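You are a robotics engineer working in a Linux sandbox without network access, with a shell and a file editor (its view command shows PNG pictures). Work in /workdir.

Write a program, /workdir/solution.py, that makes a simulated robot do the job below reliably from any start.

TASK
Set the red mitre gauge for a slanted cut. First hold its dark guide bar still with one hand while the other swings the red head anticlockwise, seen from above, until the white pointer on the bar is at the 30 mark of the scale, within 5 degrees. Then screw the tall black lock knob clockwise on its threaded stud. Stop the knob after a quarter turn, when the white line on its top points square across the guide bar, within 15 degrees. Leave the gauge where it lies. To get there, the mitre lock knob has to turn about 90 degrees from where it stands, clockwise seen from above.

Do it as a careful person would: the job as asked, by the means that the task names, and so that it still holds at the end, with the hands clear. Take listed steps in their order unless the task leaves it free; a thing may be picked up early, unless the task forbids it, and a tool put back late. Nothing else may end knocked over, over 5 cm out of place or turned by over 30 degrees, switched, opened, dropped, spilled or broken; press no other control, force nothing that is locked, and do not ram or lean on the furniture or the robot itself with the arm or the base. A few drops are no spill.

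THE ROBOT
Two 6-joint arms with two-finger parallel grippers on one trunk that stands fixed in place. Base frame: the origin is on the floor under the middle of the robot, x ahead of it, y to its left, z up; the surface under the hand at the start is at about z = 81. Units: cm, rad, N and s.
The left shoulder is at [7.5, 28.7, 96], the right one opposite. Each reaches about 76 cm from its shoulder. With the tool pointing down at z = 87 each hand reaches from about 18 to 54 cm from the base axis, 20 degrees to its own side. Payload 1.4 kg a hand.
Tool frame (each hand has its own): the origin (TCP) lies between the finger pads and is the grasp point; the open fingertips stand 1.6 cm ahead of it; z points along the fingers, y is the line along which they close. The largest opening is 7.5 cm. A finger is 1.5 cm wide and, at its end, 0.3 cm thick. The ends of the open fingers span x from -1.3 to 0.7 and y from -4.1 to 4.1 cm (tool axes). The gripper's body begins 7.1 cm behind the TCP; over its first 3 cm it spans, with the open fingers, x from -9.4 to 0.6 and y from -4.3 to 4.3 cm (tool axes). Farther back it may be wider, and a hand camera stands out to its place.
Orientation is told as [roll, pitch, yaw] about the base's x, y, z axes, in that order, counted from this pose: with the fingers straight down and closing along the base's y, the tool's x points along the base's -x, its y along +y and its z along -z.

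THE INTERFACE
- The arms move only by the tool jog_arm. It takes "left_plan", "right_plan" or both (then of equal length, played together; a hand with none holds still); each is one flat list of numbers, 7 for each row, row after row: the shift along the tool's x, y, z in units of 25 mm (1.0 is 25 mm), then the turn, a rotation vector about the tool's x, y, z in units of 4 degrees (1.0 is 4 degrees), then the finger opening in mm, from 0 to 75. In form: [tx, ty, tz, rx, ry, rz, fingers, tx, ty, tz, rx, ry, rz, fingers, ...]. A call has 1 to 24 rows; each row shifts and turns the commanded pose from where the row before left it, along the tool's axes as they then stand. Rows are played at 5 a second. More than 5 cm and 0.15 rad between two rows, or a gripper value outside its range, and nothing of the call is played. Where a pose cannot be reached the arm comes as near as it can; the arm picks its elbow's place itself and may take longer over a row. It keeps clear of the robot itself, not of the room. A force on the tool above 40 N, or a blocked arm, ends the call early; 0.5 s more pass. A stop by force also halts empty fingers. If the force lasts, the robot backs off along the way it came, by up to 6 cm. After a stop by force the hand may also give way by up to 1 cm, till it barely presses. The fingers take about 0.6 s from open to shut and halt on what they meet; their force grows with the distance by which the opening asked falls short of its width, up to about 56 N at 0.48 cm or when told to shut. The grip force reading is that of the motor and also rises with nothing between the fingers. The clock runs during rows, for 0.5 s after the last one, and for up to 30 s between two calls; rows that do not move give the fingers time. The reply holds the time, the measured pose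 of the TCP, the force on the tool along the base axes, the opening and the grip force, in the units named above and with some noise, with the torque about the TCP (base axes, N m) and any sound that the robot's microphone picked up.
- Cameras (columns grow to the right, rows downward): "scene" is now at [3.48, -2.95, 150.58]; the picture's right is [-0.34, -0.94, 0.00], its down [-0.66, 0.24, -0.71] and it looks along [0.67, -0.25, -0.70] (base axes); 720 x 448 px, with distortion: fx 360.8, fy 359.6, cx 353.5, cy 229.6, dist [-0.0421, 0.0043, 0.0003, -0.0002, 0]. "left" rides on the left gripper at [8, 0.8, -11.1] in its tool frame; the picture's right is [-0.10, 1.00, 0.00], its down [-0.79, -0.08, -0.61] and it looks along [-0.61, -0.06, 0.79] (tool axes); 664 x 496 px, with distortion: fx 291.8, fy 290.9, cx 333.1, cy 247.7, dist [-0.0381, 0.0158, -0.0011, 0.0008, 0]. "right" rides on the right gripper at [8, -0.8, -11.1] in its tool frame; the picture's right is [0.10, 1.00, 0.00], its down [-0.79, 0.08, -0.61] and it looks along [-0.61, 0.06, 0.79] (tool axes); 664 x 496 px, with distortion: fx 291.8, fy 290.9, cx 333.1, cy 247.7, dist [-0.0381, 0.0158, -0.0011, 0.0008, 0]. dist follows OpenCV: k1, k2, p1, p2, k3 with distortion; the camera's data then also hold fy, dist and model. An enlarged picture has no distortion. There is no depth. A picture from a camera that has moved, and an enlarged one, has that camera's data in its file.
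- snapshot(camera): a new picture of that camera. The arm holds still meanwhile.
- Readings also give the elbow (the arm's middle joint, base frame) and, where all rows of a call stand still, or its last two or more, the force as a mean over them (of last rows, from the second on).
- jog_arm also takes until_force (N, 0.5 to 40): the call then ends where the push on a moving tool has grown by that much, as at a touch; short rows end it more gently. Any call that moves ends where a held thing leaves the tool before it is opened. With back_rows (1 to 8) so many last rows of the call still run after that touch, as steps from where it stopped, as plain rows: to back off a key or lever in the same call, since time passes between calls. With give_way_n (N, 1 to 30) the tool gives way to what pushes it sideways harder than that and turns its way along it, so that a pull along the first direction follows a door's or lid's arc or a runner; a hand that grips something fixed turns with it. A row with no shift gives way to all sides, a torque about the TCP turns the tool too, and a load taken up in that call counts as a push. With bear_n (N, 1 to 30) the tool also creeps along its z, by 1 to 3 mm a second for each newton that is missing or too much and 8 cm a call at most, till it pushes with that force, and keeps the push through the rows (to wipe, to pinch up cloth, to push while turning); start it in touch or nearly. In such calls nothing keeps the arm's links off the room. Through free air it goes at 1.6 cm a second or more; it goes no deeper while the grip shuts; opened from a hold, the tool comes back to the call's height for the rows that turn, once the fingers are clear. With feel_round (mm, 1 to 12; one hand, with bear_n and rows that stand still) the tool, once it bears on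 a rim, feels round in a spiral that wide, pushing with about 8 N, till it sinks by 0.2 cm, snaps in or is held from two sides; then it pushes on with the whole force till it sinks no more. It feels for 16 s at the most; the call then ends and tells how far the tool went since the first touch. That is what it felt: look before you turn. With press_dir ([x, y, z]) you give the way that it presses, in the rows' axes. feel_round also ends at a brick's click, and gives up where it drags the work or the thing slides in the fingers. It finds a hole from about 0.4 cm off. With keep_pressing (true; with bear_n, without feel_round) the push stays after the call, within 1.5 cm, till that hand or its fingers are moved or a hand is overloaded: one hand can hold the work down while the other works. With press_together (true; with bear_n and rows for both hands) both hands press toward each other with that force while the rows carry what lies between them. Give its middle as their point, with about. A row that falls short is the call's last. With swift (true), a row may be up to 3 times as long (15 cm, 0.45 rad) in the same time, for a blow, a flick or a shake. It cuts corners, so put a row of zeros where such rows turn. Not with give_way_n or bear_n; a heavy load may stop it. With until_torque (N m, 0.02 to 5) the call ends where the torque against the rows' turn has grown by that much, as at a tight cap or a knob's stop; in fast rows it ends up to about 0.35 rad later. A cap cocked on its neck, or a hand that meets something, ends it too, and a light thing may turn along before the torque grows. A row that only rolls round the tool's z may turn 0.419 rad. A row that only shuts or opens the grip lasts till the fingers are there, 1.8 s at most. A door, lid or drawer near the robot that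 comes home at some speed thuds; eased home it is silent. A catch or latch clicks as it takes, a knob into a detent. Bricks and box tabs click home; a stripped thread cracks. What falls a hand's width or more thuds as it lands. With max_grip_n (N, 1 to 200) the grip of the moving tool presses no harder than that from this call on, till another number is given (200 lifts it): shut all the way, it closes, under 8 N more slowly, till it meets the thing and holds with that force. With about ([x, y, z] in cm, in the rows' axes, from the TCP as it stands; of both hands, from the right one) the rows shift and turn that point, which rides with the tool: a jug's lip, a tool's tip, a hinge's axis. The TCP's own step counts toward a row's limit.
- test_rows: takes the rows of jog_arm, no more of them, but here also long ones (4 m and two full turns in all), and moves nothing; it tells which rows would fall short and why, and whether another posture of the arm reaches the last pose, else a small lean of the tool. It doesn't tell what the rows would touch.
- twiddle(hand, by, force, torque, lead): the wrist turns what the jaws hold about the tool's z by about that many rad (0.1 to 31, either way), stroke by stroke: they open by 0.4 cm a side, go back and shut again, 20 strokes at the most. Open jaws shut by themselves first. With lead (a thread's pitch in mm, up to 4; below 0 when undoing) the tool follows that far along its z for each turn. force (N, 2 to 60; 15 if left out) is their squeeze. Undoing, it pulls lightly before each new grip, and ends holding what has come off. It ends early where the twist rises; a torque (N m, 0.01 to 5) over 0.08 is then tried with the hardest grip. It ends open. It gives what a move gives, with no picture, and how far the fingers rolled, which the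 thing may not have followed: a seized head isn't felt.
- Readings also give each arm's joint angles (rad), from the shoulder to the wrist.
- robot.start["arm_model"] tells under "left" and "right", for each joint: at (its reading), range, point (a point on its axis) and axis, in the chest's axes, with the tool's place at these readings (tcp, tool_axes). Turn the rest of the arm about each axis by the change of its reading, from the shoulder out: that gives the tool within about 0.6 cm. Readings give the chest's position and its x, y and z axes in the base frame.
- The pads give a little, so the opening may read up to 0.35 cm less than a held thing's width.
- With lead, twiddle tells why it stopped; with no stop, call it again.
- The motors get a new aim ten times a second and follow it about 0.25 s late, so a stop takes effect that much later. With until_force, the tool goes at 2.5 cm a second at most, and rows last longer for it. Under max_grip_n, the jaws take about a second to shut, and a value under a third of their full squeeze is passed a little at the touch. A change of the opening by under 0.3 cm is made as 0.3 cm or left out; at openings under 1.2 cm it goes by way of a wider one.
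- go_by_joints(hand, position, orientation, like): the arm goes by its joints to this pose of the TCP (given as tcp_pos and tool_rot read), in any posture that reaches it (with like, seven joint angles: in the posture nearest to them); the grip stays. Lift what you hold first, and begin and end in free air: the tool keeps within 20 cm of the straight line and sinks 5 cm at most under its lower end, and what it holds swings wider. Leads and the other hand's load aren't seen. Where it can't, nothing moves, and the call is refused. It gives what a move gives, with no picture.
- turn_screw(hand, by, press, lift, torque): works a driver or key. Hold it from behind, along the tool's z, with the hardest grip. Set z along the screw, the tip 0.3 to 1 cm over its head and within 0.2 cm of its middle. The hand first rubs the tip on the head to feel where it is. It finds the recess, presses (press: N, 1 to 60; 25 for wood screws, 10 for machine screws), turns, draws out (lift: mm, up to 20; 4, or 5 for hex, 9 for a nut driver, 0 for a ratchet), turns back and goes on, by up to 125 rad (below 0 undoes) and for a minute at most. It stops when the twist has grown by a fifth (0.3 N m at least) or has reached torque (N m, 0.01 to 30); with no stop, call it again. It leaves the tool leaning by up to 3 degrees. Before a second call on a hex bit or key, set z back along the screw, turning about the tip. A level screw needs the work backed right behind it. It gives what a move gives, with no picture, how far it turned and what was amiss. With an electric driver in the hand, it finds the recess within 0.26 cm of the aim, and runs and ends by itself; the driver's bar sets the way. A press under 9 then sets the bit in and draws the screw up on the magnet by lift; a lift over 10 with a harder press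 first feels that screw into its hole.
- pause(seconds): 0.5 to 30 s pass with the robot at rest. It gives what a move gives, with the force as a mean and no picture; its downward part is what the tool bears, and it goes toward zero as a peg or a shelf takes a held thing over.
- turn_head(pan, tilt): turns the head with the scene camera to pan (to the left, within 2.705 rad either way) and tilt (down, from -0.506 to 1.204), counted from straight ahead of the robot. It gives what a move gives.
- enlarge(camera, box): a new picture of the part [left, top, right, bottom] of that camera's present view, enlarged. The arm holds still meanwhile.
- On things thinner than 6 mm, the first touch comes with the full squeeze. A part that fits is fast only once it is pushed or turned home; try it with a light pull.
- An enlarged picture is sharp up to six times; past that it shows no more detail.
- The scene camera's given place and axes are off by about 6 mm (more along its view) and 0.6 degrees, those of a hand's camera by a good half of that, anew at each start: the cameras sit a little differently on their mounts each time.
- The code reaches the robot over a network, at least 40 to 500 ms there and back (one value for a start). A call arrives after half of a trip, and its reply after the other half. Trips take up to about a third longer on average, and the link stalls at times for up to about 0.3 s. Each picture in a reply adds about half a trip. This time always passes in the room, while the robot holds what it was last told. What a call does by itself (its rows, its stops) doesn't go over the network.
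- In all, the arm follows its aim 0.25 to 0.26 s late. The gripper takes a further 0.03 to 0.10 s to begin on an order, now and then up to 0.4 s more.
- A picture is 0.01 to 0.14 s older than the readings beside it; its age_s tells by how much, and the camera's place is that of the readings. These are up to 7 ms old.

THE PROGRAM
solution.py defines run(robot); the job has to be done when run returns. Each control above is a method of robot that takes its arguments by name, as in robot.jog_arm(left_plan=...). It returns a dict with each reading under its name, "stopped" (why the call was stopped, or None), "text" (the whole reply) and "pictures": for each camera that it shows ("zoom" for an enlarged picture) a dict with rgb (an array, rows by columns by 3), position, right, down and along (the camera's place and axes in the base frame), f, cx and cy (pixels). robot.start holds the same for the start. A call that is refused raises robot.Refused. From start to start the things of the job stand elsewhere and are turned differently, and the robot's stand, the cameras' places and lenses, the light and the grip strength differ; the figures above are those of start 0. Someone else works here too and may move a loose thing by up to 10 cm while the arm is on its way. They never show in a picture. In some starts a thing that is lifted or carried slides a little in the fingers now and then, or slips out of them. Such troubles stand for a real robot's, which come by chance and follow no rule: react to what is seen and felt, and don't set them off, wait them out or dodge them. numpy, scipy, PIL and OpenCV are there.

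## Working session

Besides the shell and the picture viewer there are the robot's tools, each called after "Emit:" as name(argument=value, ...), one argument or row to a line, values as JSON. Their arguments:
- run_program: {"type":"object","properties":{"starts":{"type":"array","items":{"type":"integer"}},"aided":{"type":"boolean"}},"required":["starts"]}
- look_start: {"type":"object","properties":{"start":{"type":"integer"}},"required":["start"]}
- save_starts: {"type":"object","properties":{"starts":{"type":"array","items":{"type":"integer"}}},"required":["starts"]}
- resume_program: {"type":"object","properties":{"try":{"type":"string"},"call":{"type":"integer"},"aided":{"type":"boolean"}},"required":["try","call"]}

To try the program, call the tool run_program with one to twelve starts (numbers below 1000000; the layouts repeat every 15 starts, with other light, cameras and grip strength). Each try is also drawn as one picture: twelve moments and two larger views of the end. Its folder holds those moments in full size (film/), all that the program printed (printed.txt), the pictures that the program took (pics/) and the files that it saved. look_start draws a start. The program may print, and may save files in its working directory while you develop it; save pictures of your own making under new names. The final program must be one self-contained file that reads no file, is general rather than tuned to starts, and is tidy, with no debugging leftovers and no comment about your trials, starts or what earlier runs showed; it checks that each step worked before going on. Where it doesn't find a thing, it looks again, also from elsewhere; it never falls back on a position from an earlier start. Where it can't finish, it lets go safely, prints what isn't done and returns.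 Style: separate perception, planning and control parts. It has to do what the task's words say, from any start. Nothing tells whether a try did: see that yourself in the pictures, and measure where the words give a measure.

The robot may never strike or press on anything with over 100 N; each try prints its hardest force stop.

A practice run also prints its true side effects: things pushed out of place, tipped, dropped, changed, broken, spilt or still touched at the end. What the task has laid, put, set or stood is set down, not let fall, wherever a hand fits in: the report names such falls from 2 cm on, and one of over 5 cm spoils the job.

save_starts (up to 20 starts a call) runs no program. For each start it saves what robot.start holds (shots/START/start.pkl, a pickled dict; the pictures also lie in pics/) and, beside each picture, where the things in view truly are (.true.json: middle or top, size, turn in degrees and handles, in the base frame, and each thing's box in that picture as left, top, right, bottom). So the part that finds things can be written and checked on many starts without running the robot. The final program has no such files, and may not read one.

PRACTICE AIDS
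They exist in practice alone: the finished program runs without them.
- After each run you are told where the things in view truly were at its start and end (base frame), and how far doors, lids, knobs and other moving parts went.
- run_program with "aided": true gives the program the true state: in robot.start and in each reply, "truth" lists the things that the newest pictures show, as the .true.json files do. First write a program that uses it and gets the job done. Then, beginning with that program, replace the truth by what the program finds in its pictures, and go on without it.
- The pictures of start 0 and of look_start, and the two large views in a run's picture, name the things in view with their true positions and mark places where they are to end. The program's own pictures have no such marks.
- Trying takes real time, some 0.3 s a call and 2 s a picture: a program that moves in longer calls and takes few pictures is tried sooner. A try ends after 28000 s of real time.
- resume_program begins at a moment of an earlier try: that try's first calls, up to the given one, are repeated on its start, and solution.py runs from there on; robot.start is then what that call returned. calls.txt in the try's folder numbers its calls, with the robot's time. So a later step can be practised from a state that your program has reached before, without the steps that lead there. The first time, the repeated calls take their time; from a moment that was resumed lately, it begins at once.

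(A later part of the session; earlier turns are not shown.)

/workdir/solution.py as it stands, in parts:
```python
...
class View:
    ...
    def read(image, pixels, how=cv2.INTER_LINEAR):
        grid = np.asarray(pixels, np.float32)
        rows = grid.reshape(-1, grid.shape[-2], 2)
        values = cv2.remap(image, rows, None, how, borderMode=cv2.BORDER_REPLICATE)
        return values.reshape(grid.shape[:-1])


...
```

View /workdir/runs/023_start165/film.png

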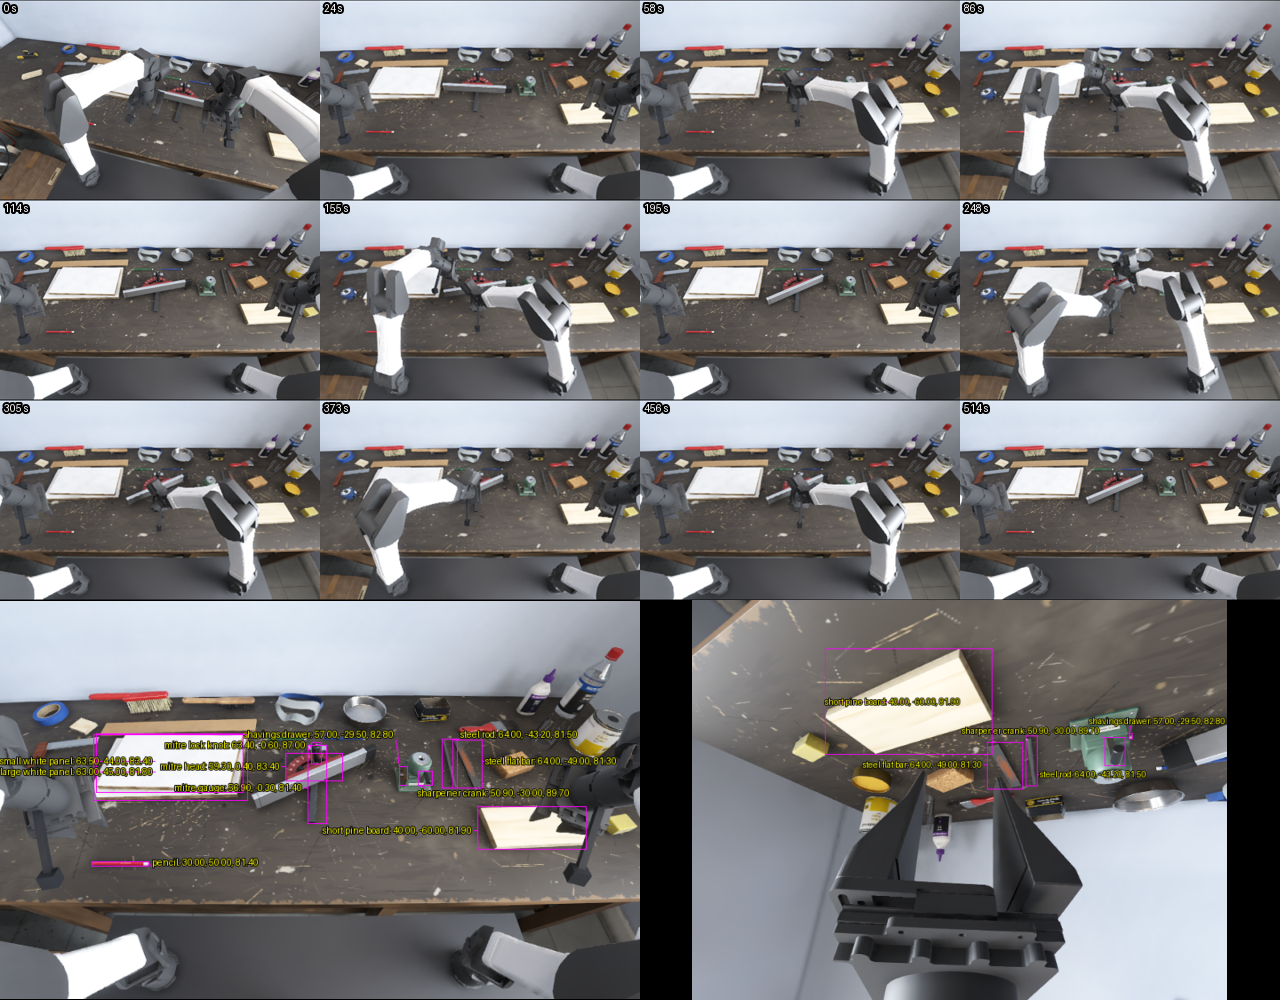

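```bash
cd /workdir && python - <<'E'
import ast,collections
src=open('solution.py').read(); t=ast.parse(src)
names=collections.Counter()
for n in ast.walk(t):
    if isinstance(n,ast.Name) and isinstance(n.ctx,ast.Load): names[n.id]+=1
    if isinstance(n,ast.Attribute) and isinstance(n.ctx,ast.Load): names[n.attr]+=1
defs=set()
for n in ast.walk(t):
    if isinstance(n,(ast.FunctionDef,ast.ClassDef)): defs.add(n.name)
    if isinstance(n,ast.Name) and isinstance(n.ctx,ast.Store): defs.add(n.id)
    if isinstance(n,ast.Attribute) and isinstance(n.ctx,ast.Store): defs.add(n.attr)
    if isinstance(n,ast.alias): defs.add(n.asname or n.name)
print('unused:',sorted(d for d in defs if not names[d]))
E
md5sum solution.py; cp solution.py final_v2.py
```

```text
unused: ['_', '__init__', 'run']
d1e774fd075c0127ca0ba9bce8784adf  solution.py
```

Emit:
run_program(
  starts=[180,181,182,183,184,185,186,187],
  aided=false,
)

```text
start 180: the program ran to its end; ended at 556 s after 254 calls; force stops 0; side effects: none; picture: runs/024_start180/film.png
truly, at the start (base frame, cm): mitre gauge middle [56.6, -0.1, 81.4], turned 176.0 degrees; mitre head middle [59.2, -0.3, 83.4], turned to 0.0 degrees (shut 0.0, open 45.0); mitre lock knob middle [63.1, -0.6, 87.0], turned to 0.0 degrees (shut 0.0, open 120.0); sharpener crank middle [50.9, -30.0, 89.7], turned to 0.0 degrees (shut 0.0, open 360.0); mitre fence middle [55.9, -0.1, 84.4], slid to 0.0 (shut 0.0, open 5.0); left fence knob middle [59.5, -3.9, 84.8], turned to 120.0 degrees (shut 0.0, open 120.0); shavings drawer middle [57.0, -29.5, 82.8], slid to 0.0 (shut 0.0, open 4.0); right fence knob middle [60.0, 3.2, 84.8], turned to 120.0 degrees (shut 0.0, open 120.0); pencil middle [30.0, 50.0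, 81.4], turned -90.0 degrees
truly, at the end (base frame, cm): mitre gauge middle [56.9, 0.1, 81.4], turned 176.0 degrees; mitre head middle [59.3, 0.8, 83.4], turned to 30.3 degrees (shut 0.0, open 45.0); mitre lock knob middle [63.4, -0.3, 87.0], turned to 90.3 degrees (shut 0.0, open 120.0); pencil middle [30.0, 50.0, 81.4], turned -90.0 degrees; sharpener crank middle [50.9, -30.0, 89.7], turned to 0.0 degrees (shut 0.0, open 360.0); short pine board middle [40.0, -60.0, 81.9], turned -88.0 degrees; shavings drawer middle [57.0, -29.5, 82.8], slid to 0.0 (shut 0.0, open 4.0); small white panel middle [63.5, 44.0, 83.4], turned -92.0 degrees; large white panel middle [63.0, 45.0, 81.8], turned -89.0 degrees; steel rod middle [64.0, -43.2, 81.5], turned -5.0 degrees; steel flat bar middle [64.0, -49.0, 81.3], turned 2.0 degrees; sanding block middle [62.0, -63.0, 82.5], turned -70.0 degrees
truly, parts that move: mitre head turns from 0 (shut) to 45 (open) degrees: 0 at the start, -0.1 to 30.5 on the way, 30.3 at the end; mitre lock knob turns from 0 (shut) to 120 (open) degrees: 0 at the start, 0 to 90.3 on the way, 90.3 at the end; sharpener crank turns from 0 (shut) to 360 (open) degrees: 0 at the start, 0 to 0 on the way, 0 at the end; mitre fence slides from 0 (shut) to 50 (open) mm: 0 at the start, 0 to 0 on the way, 0 at the end; left fence knob turns from 0 (shut) to 120 (open) degrees: 120 at the start, 120 to 120 on the way, 120 at the end; shavings drawer slides from 0 (shut) to 40 (open) mm: 0 at the start, 0 to 0 on the way, 0 at the end; right fence knob turns from 0 (shut) to 120 (open) degrees: 120 at the start, 120 to 120 on the way, 120 at the end; blue tape hook slides from 0 (shut) to 40 (open) mm: -0 at the start, -0 to -0 on the way, -0 at the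 end
Done: the head is at 30.0 degrees; its mark is 30.
Done: the knob is at 88.0 degrees; its mark is 90.

start 181: the program ran to its end; ended at 206 s after 99 calls; force stops 0; side effects: none; picture: runs/024_start181/film.png
truly, at the start (base frame, cm): mitre gauge middle [41.1, 2.7, 81.4], turned 134.0 degrees; mitre head middle [42.9, 0.9, 83.4], turned to 0.0 degrees (shut 0.0, open 45.0); mitre lock knob middle [45.6, -2.0, 87.0], turned to 0.0 degrees (shut 0.0, open 120.0); mitre fence middle [40.6, 3.2, 84.4], slid to 0.0 (shut 0.0, open 5.0); left fence knob middle [40.7, -2.1, 84.8], turned to 120.0 degrees (shut 0.0, open 120.0); right fence knob middle [45.9, 3.0, 84.8], turned to 120.0 degrees (shut 0.0, open 120.0); sharpener crank middle [50.9, -30.0, 89.7], turned to 0.0 degrees (shut 0.0, open 360.0); shavings drawer middle [57.0, -29.5, 82.8], slid to 0.0 (shut 0.0, open 4.0); pencil middle [30.0, 50.0, 81.4], turned -90.0 degrees
truly, at the end (base frame, cm): mitre gauge middle [41.1, 2.7, 81.4], turned 134.0 degrees; mitre head middle [43.3, 1.5, 83.4], turned to 29.8 degrees (shut 0.0, open 45.0); mitre lock knob middle [45.6, -2.0, 87.0], turned to 90.7 degrees (shut 0.0, open 120.0); pencil middle [30.0, 50.0, 81.4], turned -90.0 degrees; sharpener crank middle [50.9, -30.0, 89.7], turned to 0.0 degrees (shut 0.0, open 360.0); short pine board middle [40.0, -60.0, 81.9], turned -88.0 degrees; shavings drawer middle [57.0, -29.5, 82.8], slid to 0.0 (shut 0.0, open 4.0); small white panel middle [63.5, 44.0, 83.4], turned -92.0 degrees; large white panel middle [63.0, 45.0, 81.8], turned -89.0 degrees; steel rod middle [64.0, -43.2, 81.5], turned -5.0 degrees; steel flat bar middle [64.0, -49.0, 81.3], turned 2.0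 degrees; sanding block middle [62.0, -63.0, 82.5], turned -70.0 degrees
truly, parts that move: mitre head turns from 0 (shut) to 45 (open) degrees: 0 at the start, 0 to 29.9 on the way, 29.8 at the end; mitre lock knob turns from 0 (shut) to 120 (open) degrees: 0 at the start, 0 to 90.7 on the way, 90.7 at the end; mitre fence slides from 0 (shut) to 50 (open) mm: 0 at the start, 0 to 0 on the way, 0 at the end; left fence knob turns from 0 (shut) to 120 (open) degrees: 120 at the start, 120 to 120 on the way, 120 at the end; right fence knob turns from 0 (shut) to 120 (open) degrees: 120 at the start, 120 to 120 on the way, 120 at the end; sharpener crank turns from 0 (shut) to 360 (open) degrees: 0 at the start, 0 to 0 on the way, 0 at the end; shavings drawer slides from 0 (shut) to 40 (open) mm: 0 at the start, 0 to 0 on the way, 0 at the end; blue tape hook slides from 0 (shut) to 40 (open) mm: -0 at the start, -0 to -0 on the way, -0 at the end
Done: the head is at 29.7 degrees; its mark is 30.
Done: the knob is at 90.7 degrees; its mark is 90.

start 182: the program ran to its end; ended at 285 s after 149 calls; force stops 0; side effects: none; picture: runs/024_start182/film.png
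truly, at the start (base frame, cm): mitre gauge middle [40.8, 4.8, 81.4], turned 125.0 degrees; mitre head middle [42.3, 2.7, 83.4], turned to 0.0 degrees (shut 0.0, open 45.0); mitre lock knob middle [44.5, -0.5, 87.0], turned to 0.0 degrees (shut 0.0, open 120.0); mitre fence middle [40.4, 5.4, 84.4], slid to 0.0 (shut 0.0, open 5.0); left fence knob middle [39.7, 0.2, 84.8], turned to 120.0 degrees (shut 0.0, open 120.0); right fence knob middle [45.6, 4.3, 84.8], turned to 120.0 degrees (shut 0.0, open 120.0); sharpener crank middle [50.9, -30.0, 89.7], turned to 0.0 degrees (shut 0.0, open 360.0); pencil middle [30.0, 50.0, 81.4], turned -90.0 degrees; shavings drawer middle [57.0, -29.5, 82.8], slid to 0.0 (shut 0.0, open 4.0)
truly, at the end (base frame, cm): mitre gauge middle [40.8, 4.7, 81.4], turned 124.0 degrees; mitre head middle [42.7, 3.2, 83.4], turned to 29.2 degrees (shut 0.0, open 45.0); mitre lock knob middle [44.4, -0.6, 87.0], turned to 91.0 degrees (shut 0.0, open 120.0); pencil middle [30.0, 50.0, 81.4], turned -90.0 degrees; sharpener crank middle [50.9, -30.0, 89.7], turned to 0.0 degrees (shut 0.0, open 360.0); short pine board middle [40.0, -60.0, 81.9], turned -88.0 degrees; shavings drawer middle [57.0, -29.5, 82.8], slid to 0.0 (shut 0.0, open 4.0); small white panel middle [63.5, 44.0, 83.4], turned -92.0 degrees; large white panel middle [63.0, 45.0, 81.8], turned -89.0 degrees; steel rod middle [64.0, -43.2, 81.5], turned -5.0 degrees; steel flat bar middle [64.0, -49.0, 81.3], turned 2.0 degrees; mitre fence middle [39.8, 4.7, 84.4], slid to -0.0 (shut 0.0, open 5.0); right fence knob middle [44.8, 6.2, 84.8], turned to 120.0 degrees (shut 0.0, open 120.0); sanding block middle [62.0, -63.0, 82.5], turned -70.0 degrees
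truly, parts that move: mitre head turns from 0 (shut) to 45 (open) degrees: 0 at the start, -0.1 to 29.3 on the way, 29.2 at the end; mitre lock knob turns from 0 (shut) to 120 (open) degrees: 0 at the start, 0 to 91 on the way, 91 at the end; mitre fence slides from 0 (shut) to 50 (open) mm: 0 at the start, 0 to 0 on the way, -0 at the end; left fence knob turns from 0 (shut) to 120 (open) degrees: 120 at the start, 120 to 120 on the way, 120 at the end; right fence knob turns from 0 (shut) to 120 (open) degrees: 120 at the start, 120 to 120 on the way, 120 at the end; sharpener crank turns from 0 (shut) to 360 (open) degrees: 0 at the start, 0 to 0 on the way, 0 at the end; shavings drawer slides from 0 (shut) to 40 (open) mm: 0 at the start, 0 to 0 on the way, 0 at the end; blue tape hook slides from 0 (shut) to 40 (open) mm: -0 at the start, -0 to -0 on the way, -0 at the end
Done: the head is at 29.3 degrees; its mark is 30.
Done: the knob is at 91.3 degrees; its mark is 90.

start 183: the program ran to its end; ended at 221 s after 101 calls; force stops 0; side effects: none; picture: runs/024_start183/film.png
truly, at the start (base frame, cm): mitre gauge middle [37.0, -12.1, 81.4], turned -76.0 degrees; mitre head middle [36.4, -9.6, 83.4], turned to 0.0 degrees (shut 0.0, open 45.0); mitre lock knob middle [35.4, -5.8, 87.0], turned to 0.0 degrees (shut 0.0, open 120.0); mitre fence middle [37.2, -12.8, 84.4], slid to 0.0 (shut 0.0, open 5.0); right fence knob middle [32.8, -9.9, 84.8], turned to 120.0 degrees (shut 0.0, open 120.0); left fence knob middle [39.8, -8.1, 84.8], turned to 120.0 degrees (shut 0.0, open 120.0); sharpener crank middle [50.9, -35.0, 89.7], turned to 0.0 degrees (shut 0.0, open 360.0); shavings drawer middle [57.0, -34.5, 82.8],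 slid to 0.0 (shut 0.0, open 4.0); pencil middle [30.0, 45.0, 81.4], turned -90.0 degrees; steel rod middle [64.0, -48.2, 81.5], turned -5.0 degrees
truly, at the end (base frame, cm): mitre gauge middle [37.1, -12.0, 81.4], turned -76.0 degrees; mitre head middle [35.7, -10.0, 83.4], turned to 30.7 degrees (shut 0.0, open 45.0); mitre lock knob middle [35.5, -5.7, 87.0], turned to 91.4 degrees (shut 0.0, open 120.0); pencil middle [30.0, 45.0, 81.4], turned -90.0 degrees; sharpener crank middle [50.9, -35.0, 89.7], turned to 0.0 degrees (shut 0.0, open 360.0); short pine board middle [40.0, -65.0, 81.9], turned -88.0 degrees; right fence knob middle [32.7, -12.1, 84.8], turned to 120.0 degrees (shut 0.0, open 120.0); shavings drawer middle [57.0, -34.5, 82.8], slid to 0.0 (shut 0.0, open 4.0); mitre fence middle [38.0, -12.3, 84.4], slid to -0.0 (shut 0.0, open 5.0); blue tape hook middle [51.4, 69.9, 82.8], slid to -0.0 (shut 0.0, open 4.0); left fence knob middle [37.9, -7.0, 84.8], turned to 120.0 degrees (shut 0.0, open 120.0); small white panel middle [63.5, 39.0, 83.4], turned -92.0 degrees; large white panel middle [63.0, 40.0, 81.8], turned -89.0 degrees; steel rod middle [64.0, -48.2, 81.5], turned -5.0 degrees; blue tape lock middle [54.9, 69.0, 82.8], slid to 0.0 (shut 0.0, open 0.7); steel flat bar middle [64.0, -54.0, 81.3], turned 2.0 degrees
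truly, parts that move: mitre head turns from 0 (shut) to 45 (open) degrees: 0 at the start, 0 to 30.7 on the way, 30.7 at the end; mitre lock knob turns from 0 (shut) to 120 (open) degrees: 0 at the start, 0 to 91.4 on the way, 91.4 at the end; mitre fence slides from 0 (shut) to 50 (open) mm: 0 at the start, 0 to 0 on the way, -0 at the end; right fence knob turns from 0 (shut) to 120 (open) degrees: 120 at the start, 120 to 120 on the way, 120 at the end; left fence knob turns from 0 (shut) to 120 (open) degrees: 120 at the start, 120 to 120 on the way, 120 at the end; sharpener crank turns from 0 (shut) to 360 (open) degrees: 0 at the start, 0 to 0 on the way, 0 at the end; shavings drawer slides from 0 (shut) to 40 (open) mm: 0 at the start, 0 to 0 on the way, 0 at the end; blue tape hook slides from 0 (shut) to 40 (open) mm: -0 at the start, -0 to -0 on the way, -0 at the end
Done: the head is at 30.7 degrees; its mark is 30.
Done: the knob is at 91.2 degrees; its mark is 90.

start 184: the program ran to its end; ended at 294 s after 137 calls; force stops 0; side effects: none; picture: runs/024_start184/film.png
truly, at the start (base frame, cm): mitre gauge middle [37.8, -21.3, 81.4], turned -148.0 degrees; mitre head middle [39.9, -20.0, 83.4], turned to 0.0 degrees (shut 0.0, open 45.0); mitre lock knob middle [43.3, -17.9, 87.0], turned to 0.0 degrees (shut 0.0, open 120.0); pencil middle [30.0, 30.0, 81.4], turned -90.0 degrees; sharpener crank middle [50.9, -50.0, 89.7], turned to 0.0 degrees (shut 0.0, open 360.0); mitre fence middle [37.1, -21.7, 84.4], slid to 0.0 (shut 0.0, open 5.0); left fence knob middle [42.3, -22.7, 84.8], turned to 120.0 degrees (shut 0.0, open 120.0); right fence knob middle [38.5, -16.6, 84.8], turned to 120.0 degrees (shut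 0.0, open 120.0); shavings drawer middle [57.0, -49.5, 82.8], slid to 0.0 (shut 0.0, open 4.0); blue tape hook middle [51.4, 54.9, 82.8], slid to -0.0 (shut 0.0, open 4.0); small white panel middle [63.5, 24.0, 83.4], turned -92.0 degrees; large white panel middle [63.0, 25.0, 81.8], turned -89.0 degrees; blue tape lock middle [54.9, 54.1, 82.8], slid to 0.0 (shut 0.0, open 0.7); blue tape measure middle [54.5, 57.7, 83.0], turned -80.0 degrees; short pine board middle [40.0, -80.0, 81.9], turned -88.0 degrees; steel rod middle [64.0, -63.2, 81.5], turned -5.0 degrees
truly, at the end (base frame, cm): mitre gauge middle [38.0, -21.6, 81.4], turned -149.0 degrees; mitre head middle [39.6, -19.7, 83.4], turned to 31.4 degrees (shut 0.0, open 45.0); mitre lock knob middle [43.6, -18.2, 87.0], turned to 92.3 degrees (shut 0.0, open 120.0); pencil middle [30.0, 30.0, 81.4], turned -90.0 degrees; sharpener crank middle [50.9, -50.0, 89.7], turned to 0.0 degrees (shut 0.0, open 360.0); mitre fence middle [38.1, -22.6, 84.4], slid to 0.0 (shut 0.0, open 5.0); left fence knob middle [43.1, -20.8, 84.8], turned to 120.0 degrees (shut 0.0, open 120.0); right fence knob middle [36.7, -17.5, 84.8], turned to 120.0 degrees (shut 0.0, open 120.0); blue tape hook middle [51.4, 54.9, 82.8], slid to -0.0 (shut 0.0, open 4.0); blue tape lock middle [54.9, 54.1, 82.8], slid to 0.0 (shut 0.0, open 0.7); blue tape measure middle [54.5, 57.7, 83.0], turned -80.0 degrees; shavings drawer middle [57.0, -49.5, 82.8], slid to 0.0 (shut 0.0, open 4.0); short pine board middle [40.0, -80.0, 81.9], turned -88.0 degrees; large white panel middle [63.0, 25.0, 81.8], turned -89.0 degrees
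truly, parts that move: mitre head turns from 0 (shut) to 45 (open) degrees: 0 at the start, 0 to 31.7 on the way, 31.4 at the end; mitre lock knob turns from 0 (shut) to 120 (open) degrees: 0 at the start, 0 to 92.3 on the way, 92.3 at the end; sharpener crank turns from 0 (shut) to 360 (open) degrees: 0 at the start, 0 to 0 on the way, 0 at the end; mitre fence slides from 0 (shut) to 50 (open) mm: 0 at the start, 0 to 0 on the way, 0 at the end; left fence knob turns from 0 (shut) to 120 (open) degrees: 120 at the start, 120 to 120 on the way, 120 at the end; right fence knob turns from 0 (shut) to 120 (open) degrees: 120 at the start, 120 to 120 on the way, 120 at the end; shavings drawer slides from 0 (shut) to 40 (open) mm: 0 at the start, 0 to 0 on the way, 0 at the end; blue tape hook slides from 0 (shut) to 40 (open) mm: -0 at the start, -0 to -0 on the way, -0 at the end
Done: the head is at 31.4 degrees; its mark is 30.
Done: the knob is at 92.0 degrees; its mark is 90.

start 185: the program ran to its end; ended at 282 s after 138 calls; force stops 0; side effects: none; picture: runs/024_start185/film.png
truly, at the start (base frame, cm): mitre gauge middle [58.4, -6.2, 81.4], turned -127.0 degrees; mitre head middle [59.9, -4.2, 83.4], turned to 0.0 degrees (shut 0.0, open 45.0); mitre lock knob middle [62.3, -1.0, 87.0], turned to 0.0 degrees (shut 0.0, open 120.0); sharpener crank middle [50.9, -40.0, 89.7], turned to 0.0 degrees (shut 0.0, open 360.0); mitre fence middle [58.0, -6.8, 84.4], slid to 0.0 (shut 0.0, open 5.0); right fence knob middle [57.4, -1.5, 84.8], turned to 120.0 degrees (shut 0.0, open 120.0); pencil middle [30.0, 40.0, 81.4], turned -90.0 degrees; left fence knob middle [63.2, -5.9, 84.8], turned to 120.0 degrees (shut 0.0, open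 120.0); shavings drawer middle [57.0, -39.5, 82.8], slid to 0.0 (shut 0.0, open 4.0)
truly, at the end (base frame, cm): mitre gauge middle [58.5, -6.2, 81.4], turned -126.0 degrees; mitre head middle [59.3, -3.9, 83.4], turned to 30.2 degrees (shut 0.0, open 45.0); mitre lock knob middle [62.4, -1.0, 87.0], turned to 90.7 degrees (shut 0.0, open 120.0); pencil middle [30.0, 40.0, 81.4], turned -90.0 degrees; sharpener crank middle [50.9, -40.0, 89.7], turned to 0.0 degrees (shut 0.0, open 360.0); shavings drawer middle [57.0, -39.5, 82.8], slid to 0.0 (shut 0.0, open 4.0); short pine board middle [40.0, -70.0, 81.9], turned -88.0 degrees; blue tape hook middle [51.4, 64.9, 82.8], slid to -0.0 (shut 0.0, open 4.0); blue tape lock middle [54.9, 64.0, 82.8], slid to 0.0 (shut 0.0, open 0.7); blue tape measure middle [54.5, 67.7, 83.0], turned -80.0 degrees; small white panel middle [63.5, 34.0, 83.4], turned -92.0 degrees; large white panel middle [63.0, 35.0, 81.8], turned -89.0 degrees; steel rod middle [64.0, -53.2, 81.5], turned -5.0 degrees
truly, parts that move: mitre head turns from 0 (shut) to 45 (open) degrees: 0 at the start, -0.1 to 30.7 on the way, 30.2 at the end; mitre lock knob turns from 0 (shut) to 120 (open) degrees: 0 at the start, 0 to 90.7 on the way, 90.7 at the end; sharpener crank turns from 0 (shut) to 360 (open) degrees: 0 at the start, 0 to 0 on the way, 0 at the end; mitre fence slides from 0 (shut) to 50 (open) mm: 0 at the start, 0 to 0 on the way, 0 at the end; right fence knob turns from 0 (shut) to 120 (open) degrees: 120 at the start, 120 to 120 on the way, 120 at the end; left fence knob turns from 0 (shut) to 120 (open) degrees: 120 at the start, 120 to 120 on the way, 120 at the end; shavings drawer slides from 0 (shut) to 40 (open) mm: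 0 at the start, 0 to 0 on the way, 0 at the end; blue tape hook slides from 0 (shut) to 40 (open) mm: -0 at the start, -0 to -0 on the way, -0 at the end
Trying the move again: the left arm stopped: row 1 (row 1: the arm can't take that pose from this posture; short by 0.0 cm and 0.052 rad).
Done: the head is at 30.2 degrees; its mark is 30.
Done: the knob is at 89.6 degrees; its mark is 90.

start 186: the program ran to its end; ended at 295 s after 148 calls; force stops 0; side effects: none; picture: runs/024_start186/film.png
truly, at the start (base frame, cm): mitre gauge middle [40.4, 13.6, 81.4], turned -88.0 degrees; mitre head middle [40.4, 16.2, 83.4], turned to 0.0 degrees (shut 0.0, open 45.0); mitre lock knob middle [40.2, 20.1, 87.0], turned to 0.0 degrees (shut 0.0, open 120.0); right fence knob middle [36.7, 16.6, 84.8], turned to 120.0 degrees (shut 0.0, open 120.0); left fence knob middle [43.9, 16.8, 84.8], turned to 120.0 degrees (shut 0.0, open 120.0); mitre fence middle [40.4, 12.9, 84.4], slid to 0.0 (shut 0.0, open 5.0); pencil middle [35.0, 50.0, 81.4], turned -90.0 degrees; sharpener crank middle [55.9, -30.0, 89.7], turned to 0.0 degrees (shut 0.0, open 360.0)
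truly, at the end (base frame, cm): mitre gauge middle [40.3, 13.7, 81.4], turned -95.0 degrees; mitre head middle [39.7, 16.2, 83.4], turned to 29.1 degrees (shut 0.0, open 45.0); mitre lock knob middle [40.9, 20.2, 87.0], turned to 92.3 degrees (shut 0.0, open 120.0); pencil middle [35.0, 50.0, 81.4], turned -90.0 degrees; short pine board middle [45.0, -60.0, 81.9], turned -88.0 degrees; right fence knob middle [36.2, 15.2, 84.8], turned to 120.0 degrees (shut 0.0, open 120.0); left fence knob middle [42.8, 18.1, 84.8], turned to 120.0 degrees (shut 0.0, open 120.0); sharpener crank middle [55.9, -30.0, 89.7], turned to 0.0 degrees (shut 0.0, open 360.0); mitre fence middle [41.1, 13.2, 84.4], slid to -0.0 (shut 0.0, open 5.0); shavings drawer middle [62.0, -29.5, 82.8], slid to 0.0 (shut 0.0, open 4.0); small white panel middle [68.5, 44.0, 83.4], turned -92.0 degrees
truly, parts that move: mitre head turns from 0 (shut) to 45 (open) degrees: 0 at the start, -0.1 to 29.4 on the way, 29.1 at the end; mitre lock knob turns from 0 (shut) to 120 (open) degrees: 0 at the start, 0 to 92.3 on the way, 92.3 at the end; right fence knob turns from 0 (shut) to 120 (open) degrees: 120 at the start, 120 to 120 on the way, 120 at the end; left fence knob turns from 0 (shut) to 120 (open) degrees: 120 at the start, 120 to 120 on the way, 120 at the end; mitre fence slides from 0 (shut) to 50 (open) mm: 0 at the start, 0 to 0 on the way, -0 at the end; sharpener crank turns from 0 (shut) to 360 (open) degrees: 0 at the start, 0 to 0 on the way, 0 at the end; shavings drawer slides from 0 (shut) to 40 (open) mm: 0 at the start, 0 to 0 on the way, 0 at the end
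The fence is blocked: turning the whole gauge by 9 degrees.
Done: the head is at 29.2 degrees; its mark is 30.
Done: the knob is at 91.8 degrees; its mark is 90.

start 187: the program ran to its end; ended at 436 s after 175 calls; force stops 0; side effects: none; picture: runs/024_start187/film.png
truly, at the start (base frame, cm): mitre gauge middle [46.9, 1.3, 81.4], turned 148.0 degrees; mitre head middle [49.1, 0.0, 83.4], turned to 0.0 degrees (shut 0.0, open 45.0); mitre lock knob middle [52.5, -2.1, 87.0], turned to 0.0 degrees (shut 0.0, open 120.0); pencil middle [30.0, 50.0, 81.4], turned -90.0 degrees; left fence knob middle [47.7, -3.4, 84.8], turned to 120.0 degrees (shut 0.0, open 120.0); mitre fence middle [46.3, 1.7, 84.4], slid to 0.0 (shut 0.0, open 5.0); sharpener crank middle [50.9, -30.0, 89.7], turned to 0.0 degrees (shut 0.0, open 360.0); right fence knob middle [51.5, 2.7, 84.8], turned to 120.0 degrees (shut 0.0, open 120.0); small white panel middle [63.5, 44.0, 83.4], turned -92.0 degrees; large white panel middle [63.0, 45.0, 81.8], turned -89.0 degrees; blue tape hook middle [51.4, 74.9, 82.8], slid to -0.0 (shut 0.0, open 4.0); blue tape lock middle [54.9, 74.0, 82.8], slid to 0.0 (shut 0.0, open 0.7)
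truly, at the end (base frame, cm): mitre gauge middle [46.8, 1.1, 81.4], turned 149.0 degrees; mitre head middle [49.3, 0.6, 83.4], turned to 31.0 degrees (shut 0.0, open 45.0); mitre lock knob middle [52.4, -2.3, 87.0], turned to 91.3 degrees (shut 0.0, open 120.0); pencil middle [30.0, 50.0, 81.4], turned -90.0 degrees; sharpener crank middle [50.9, -30.0, 89.7], turned to 0.0 degrees (shut 0.0, open 360.0); short pine board middle [40.0, -60.0, 81.9], turned -88.0 degrees; shavings drawer middle [57.0, -29.5, 82.8], slid to 0.0 (shut 0.0, open 4.0); small white panel middle [63.5, 44.0, 83.4], turned -92.0 degrees; large white panel middle [63.0, 45.0, 81.8], turned -89.0 degrees; steel rod middle [64.0, -43.2, 81.5], turned -5.0 degrees; steel flat bar middle [64.0, -49.0, 81.3], turned 2.0 degrees; sanding block middle [62.0, -63.0, 82.5], turned -70.0 degrees
truly, parts that move: mitre head turns from 0 (shut) to 45 (open) degrees: 0 at the start, -0.1 to 31.2 on the way, 31 at the end; mitre lock knob turns from 0 (shut) to 120 (open) degrees: 0 at the start, 0 to 91.3 on the way, 91.3 at the end; left fence knob turns from 0 (shut) to 120 (open) degrees: 120 at the start, 120 to 120 on the way, 120 at the end; mitre fence slides from 0 (shut) to 50 (open) mm: 0 at the start, 0 to 0 on the way, -0 at the end; sharpener crank turns from 0 (shut) to 360 (open) degrees: 0 at the start, 0 to 0 on the way, 0 at the end; right fence knob turns from 0 (shut) to 120 (open) degrees: 120 at the start, 120 to 120 on the way, 120 at the end; blue tape hook slides from 0 (shut) to 40 (open) mm: -0 at the start, -0 to -0 on the way, -0 at the end; blue tape lock slides from 0 (shut) to 7 (open) mm: 0 at the start, 0 to 0 on the way, 0 at the end
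Done: the head is at 30.6 degrees; its mark is 30.
Done: the knob is at 92.7 degrees; its mark is 90.
```

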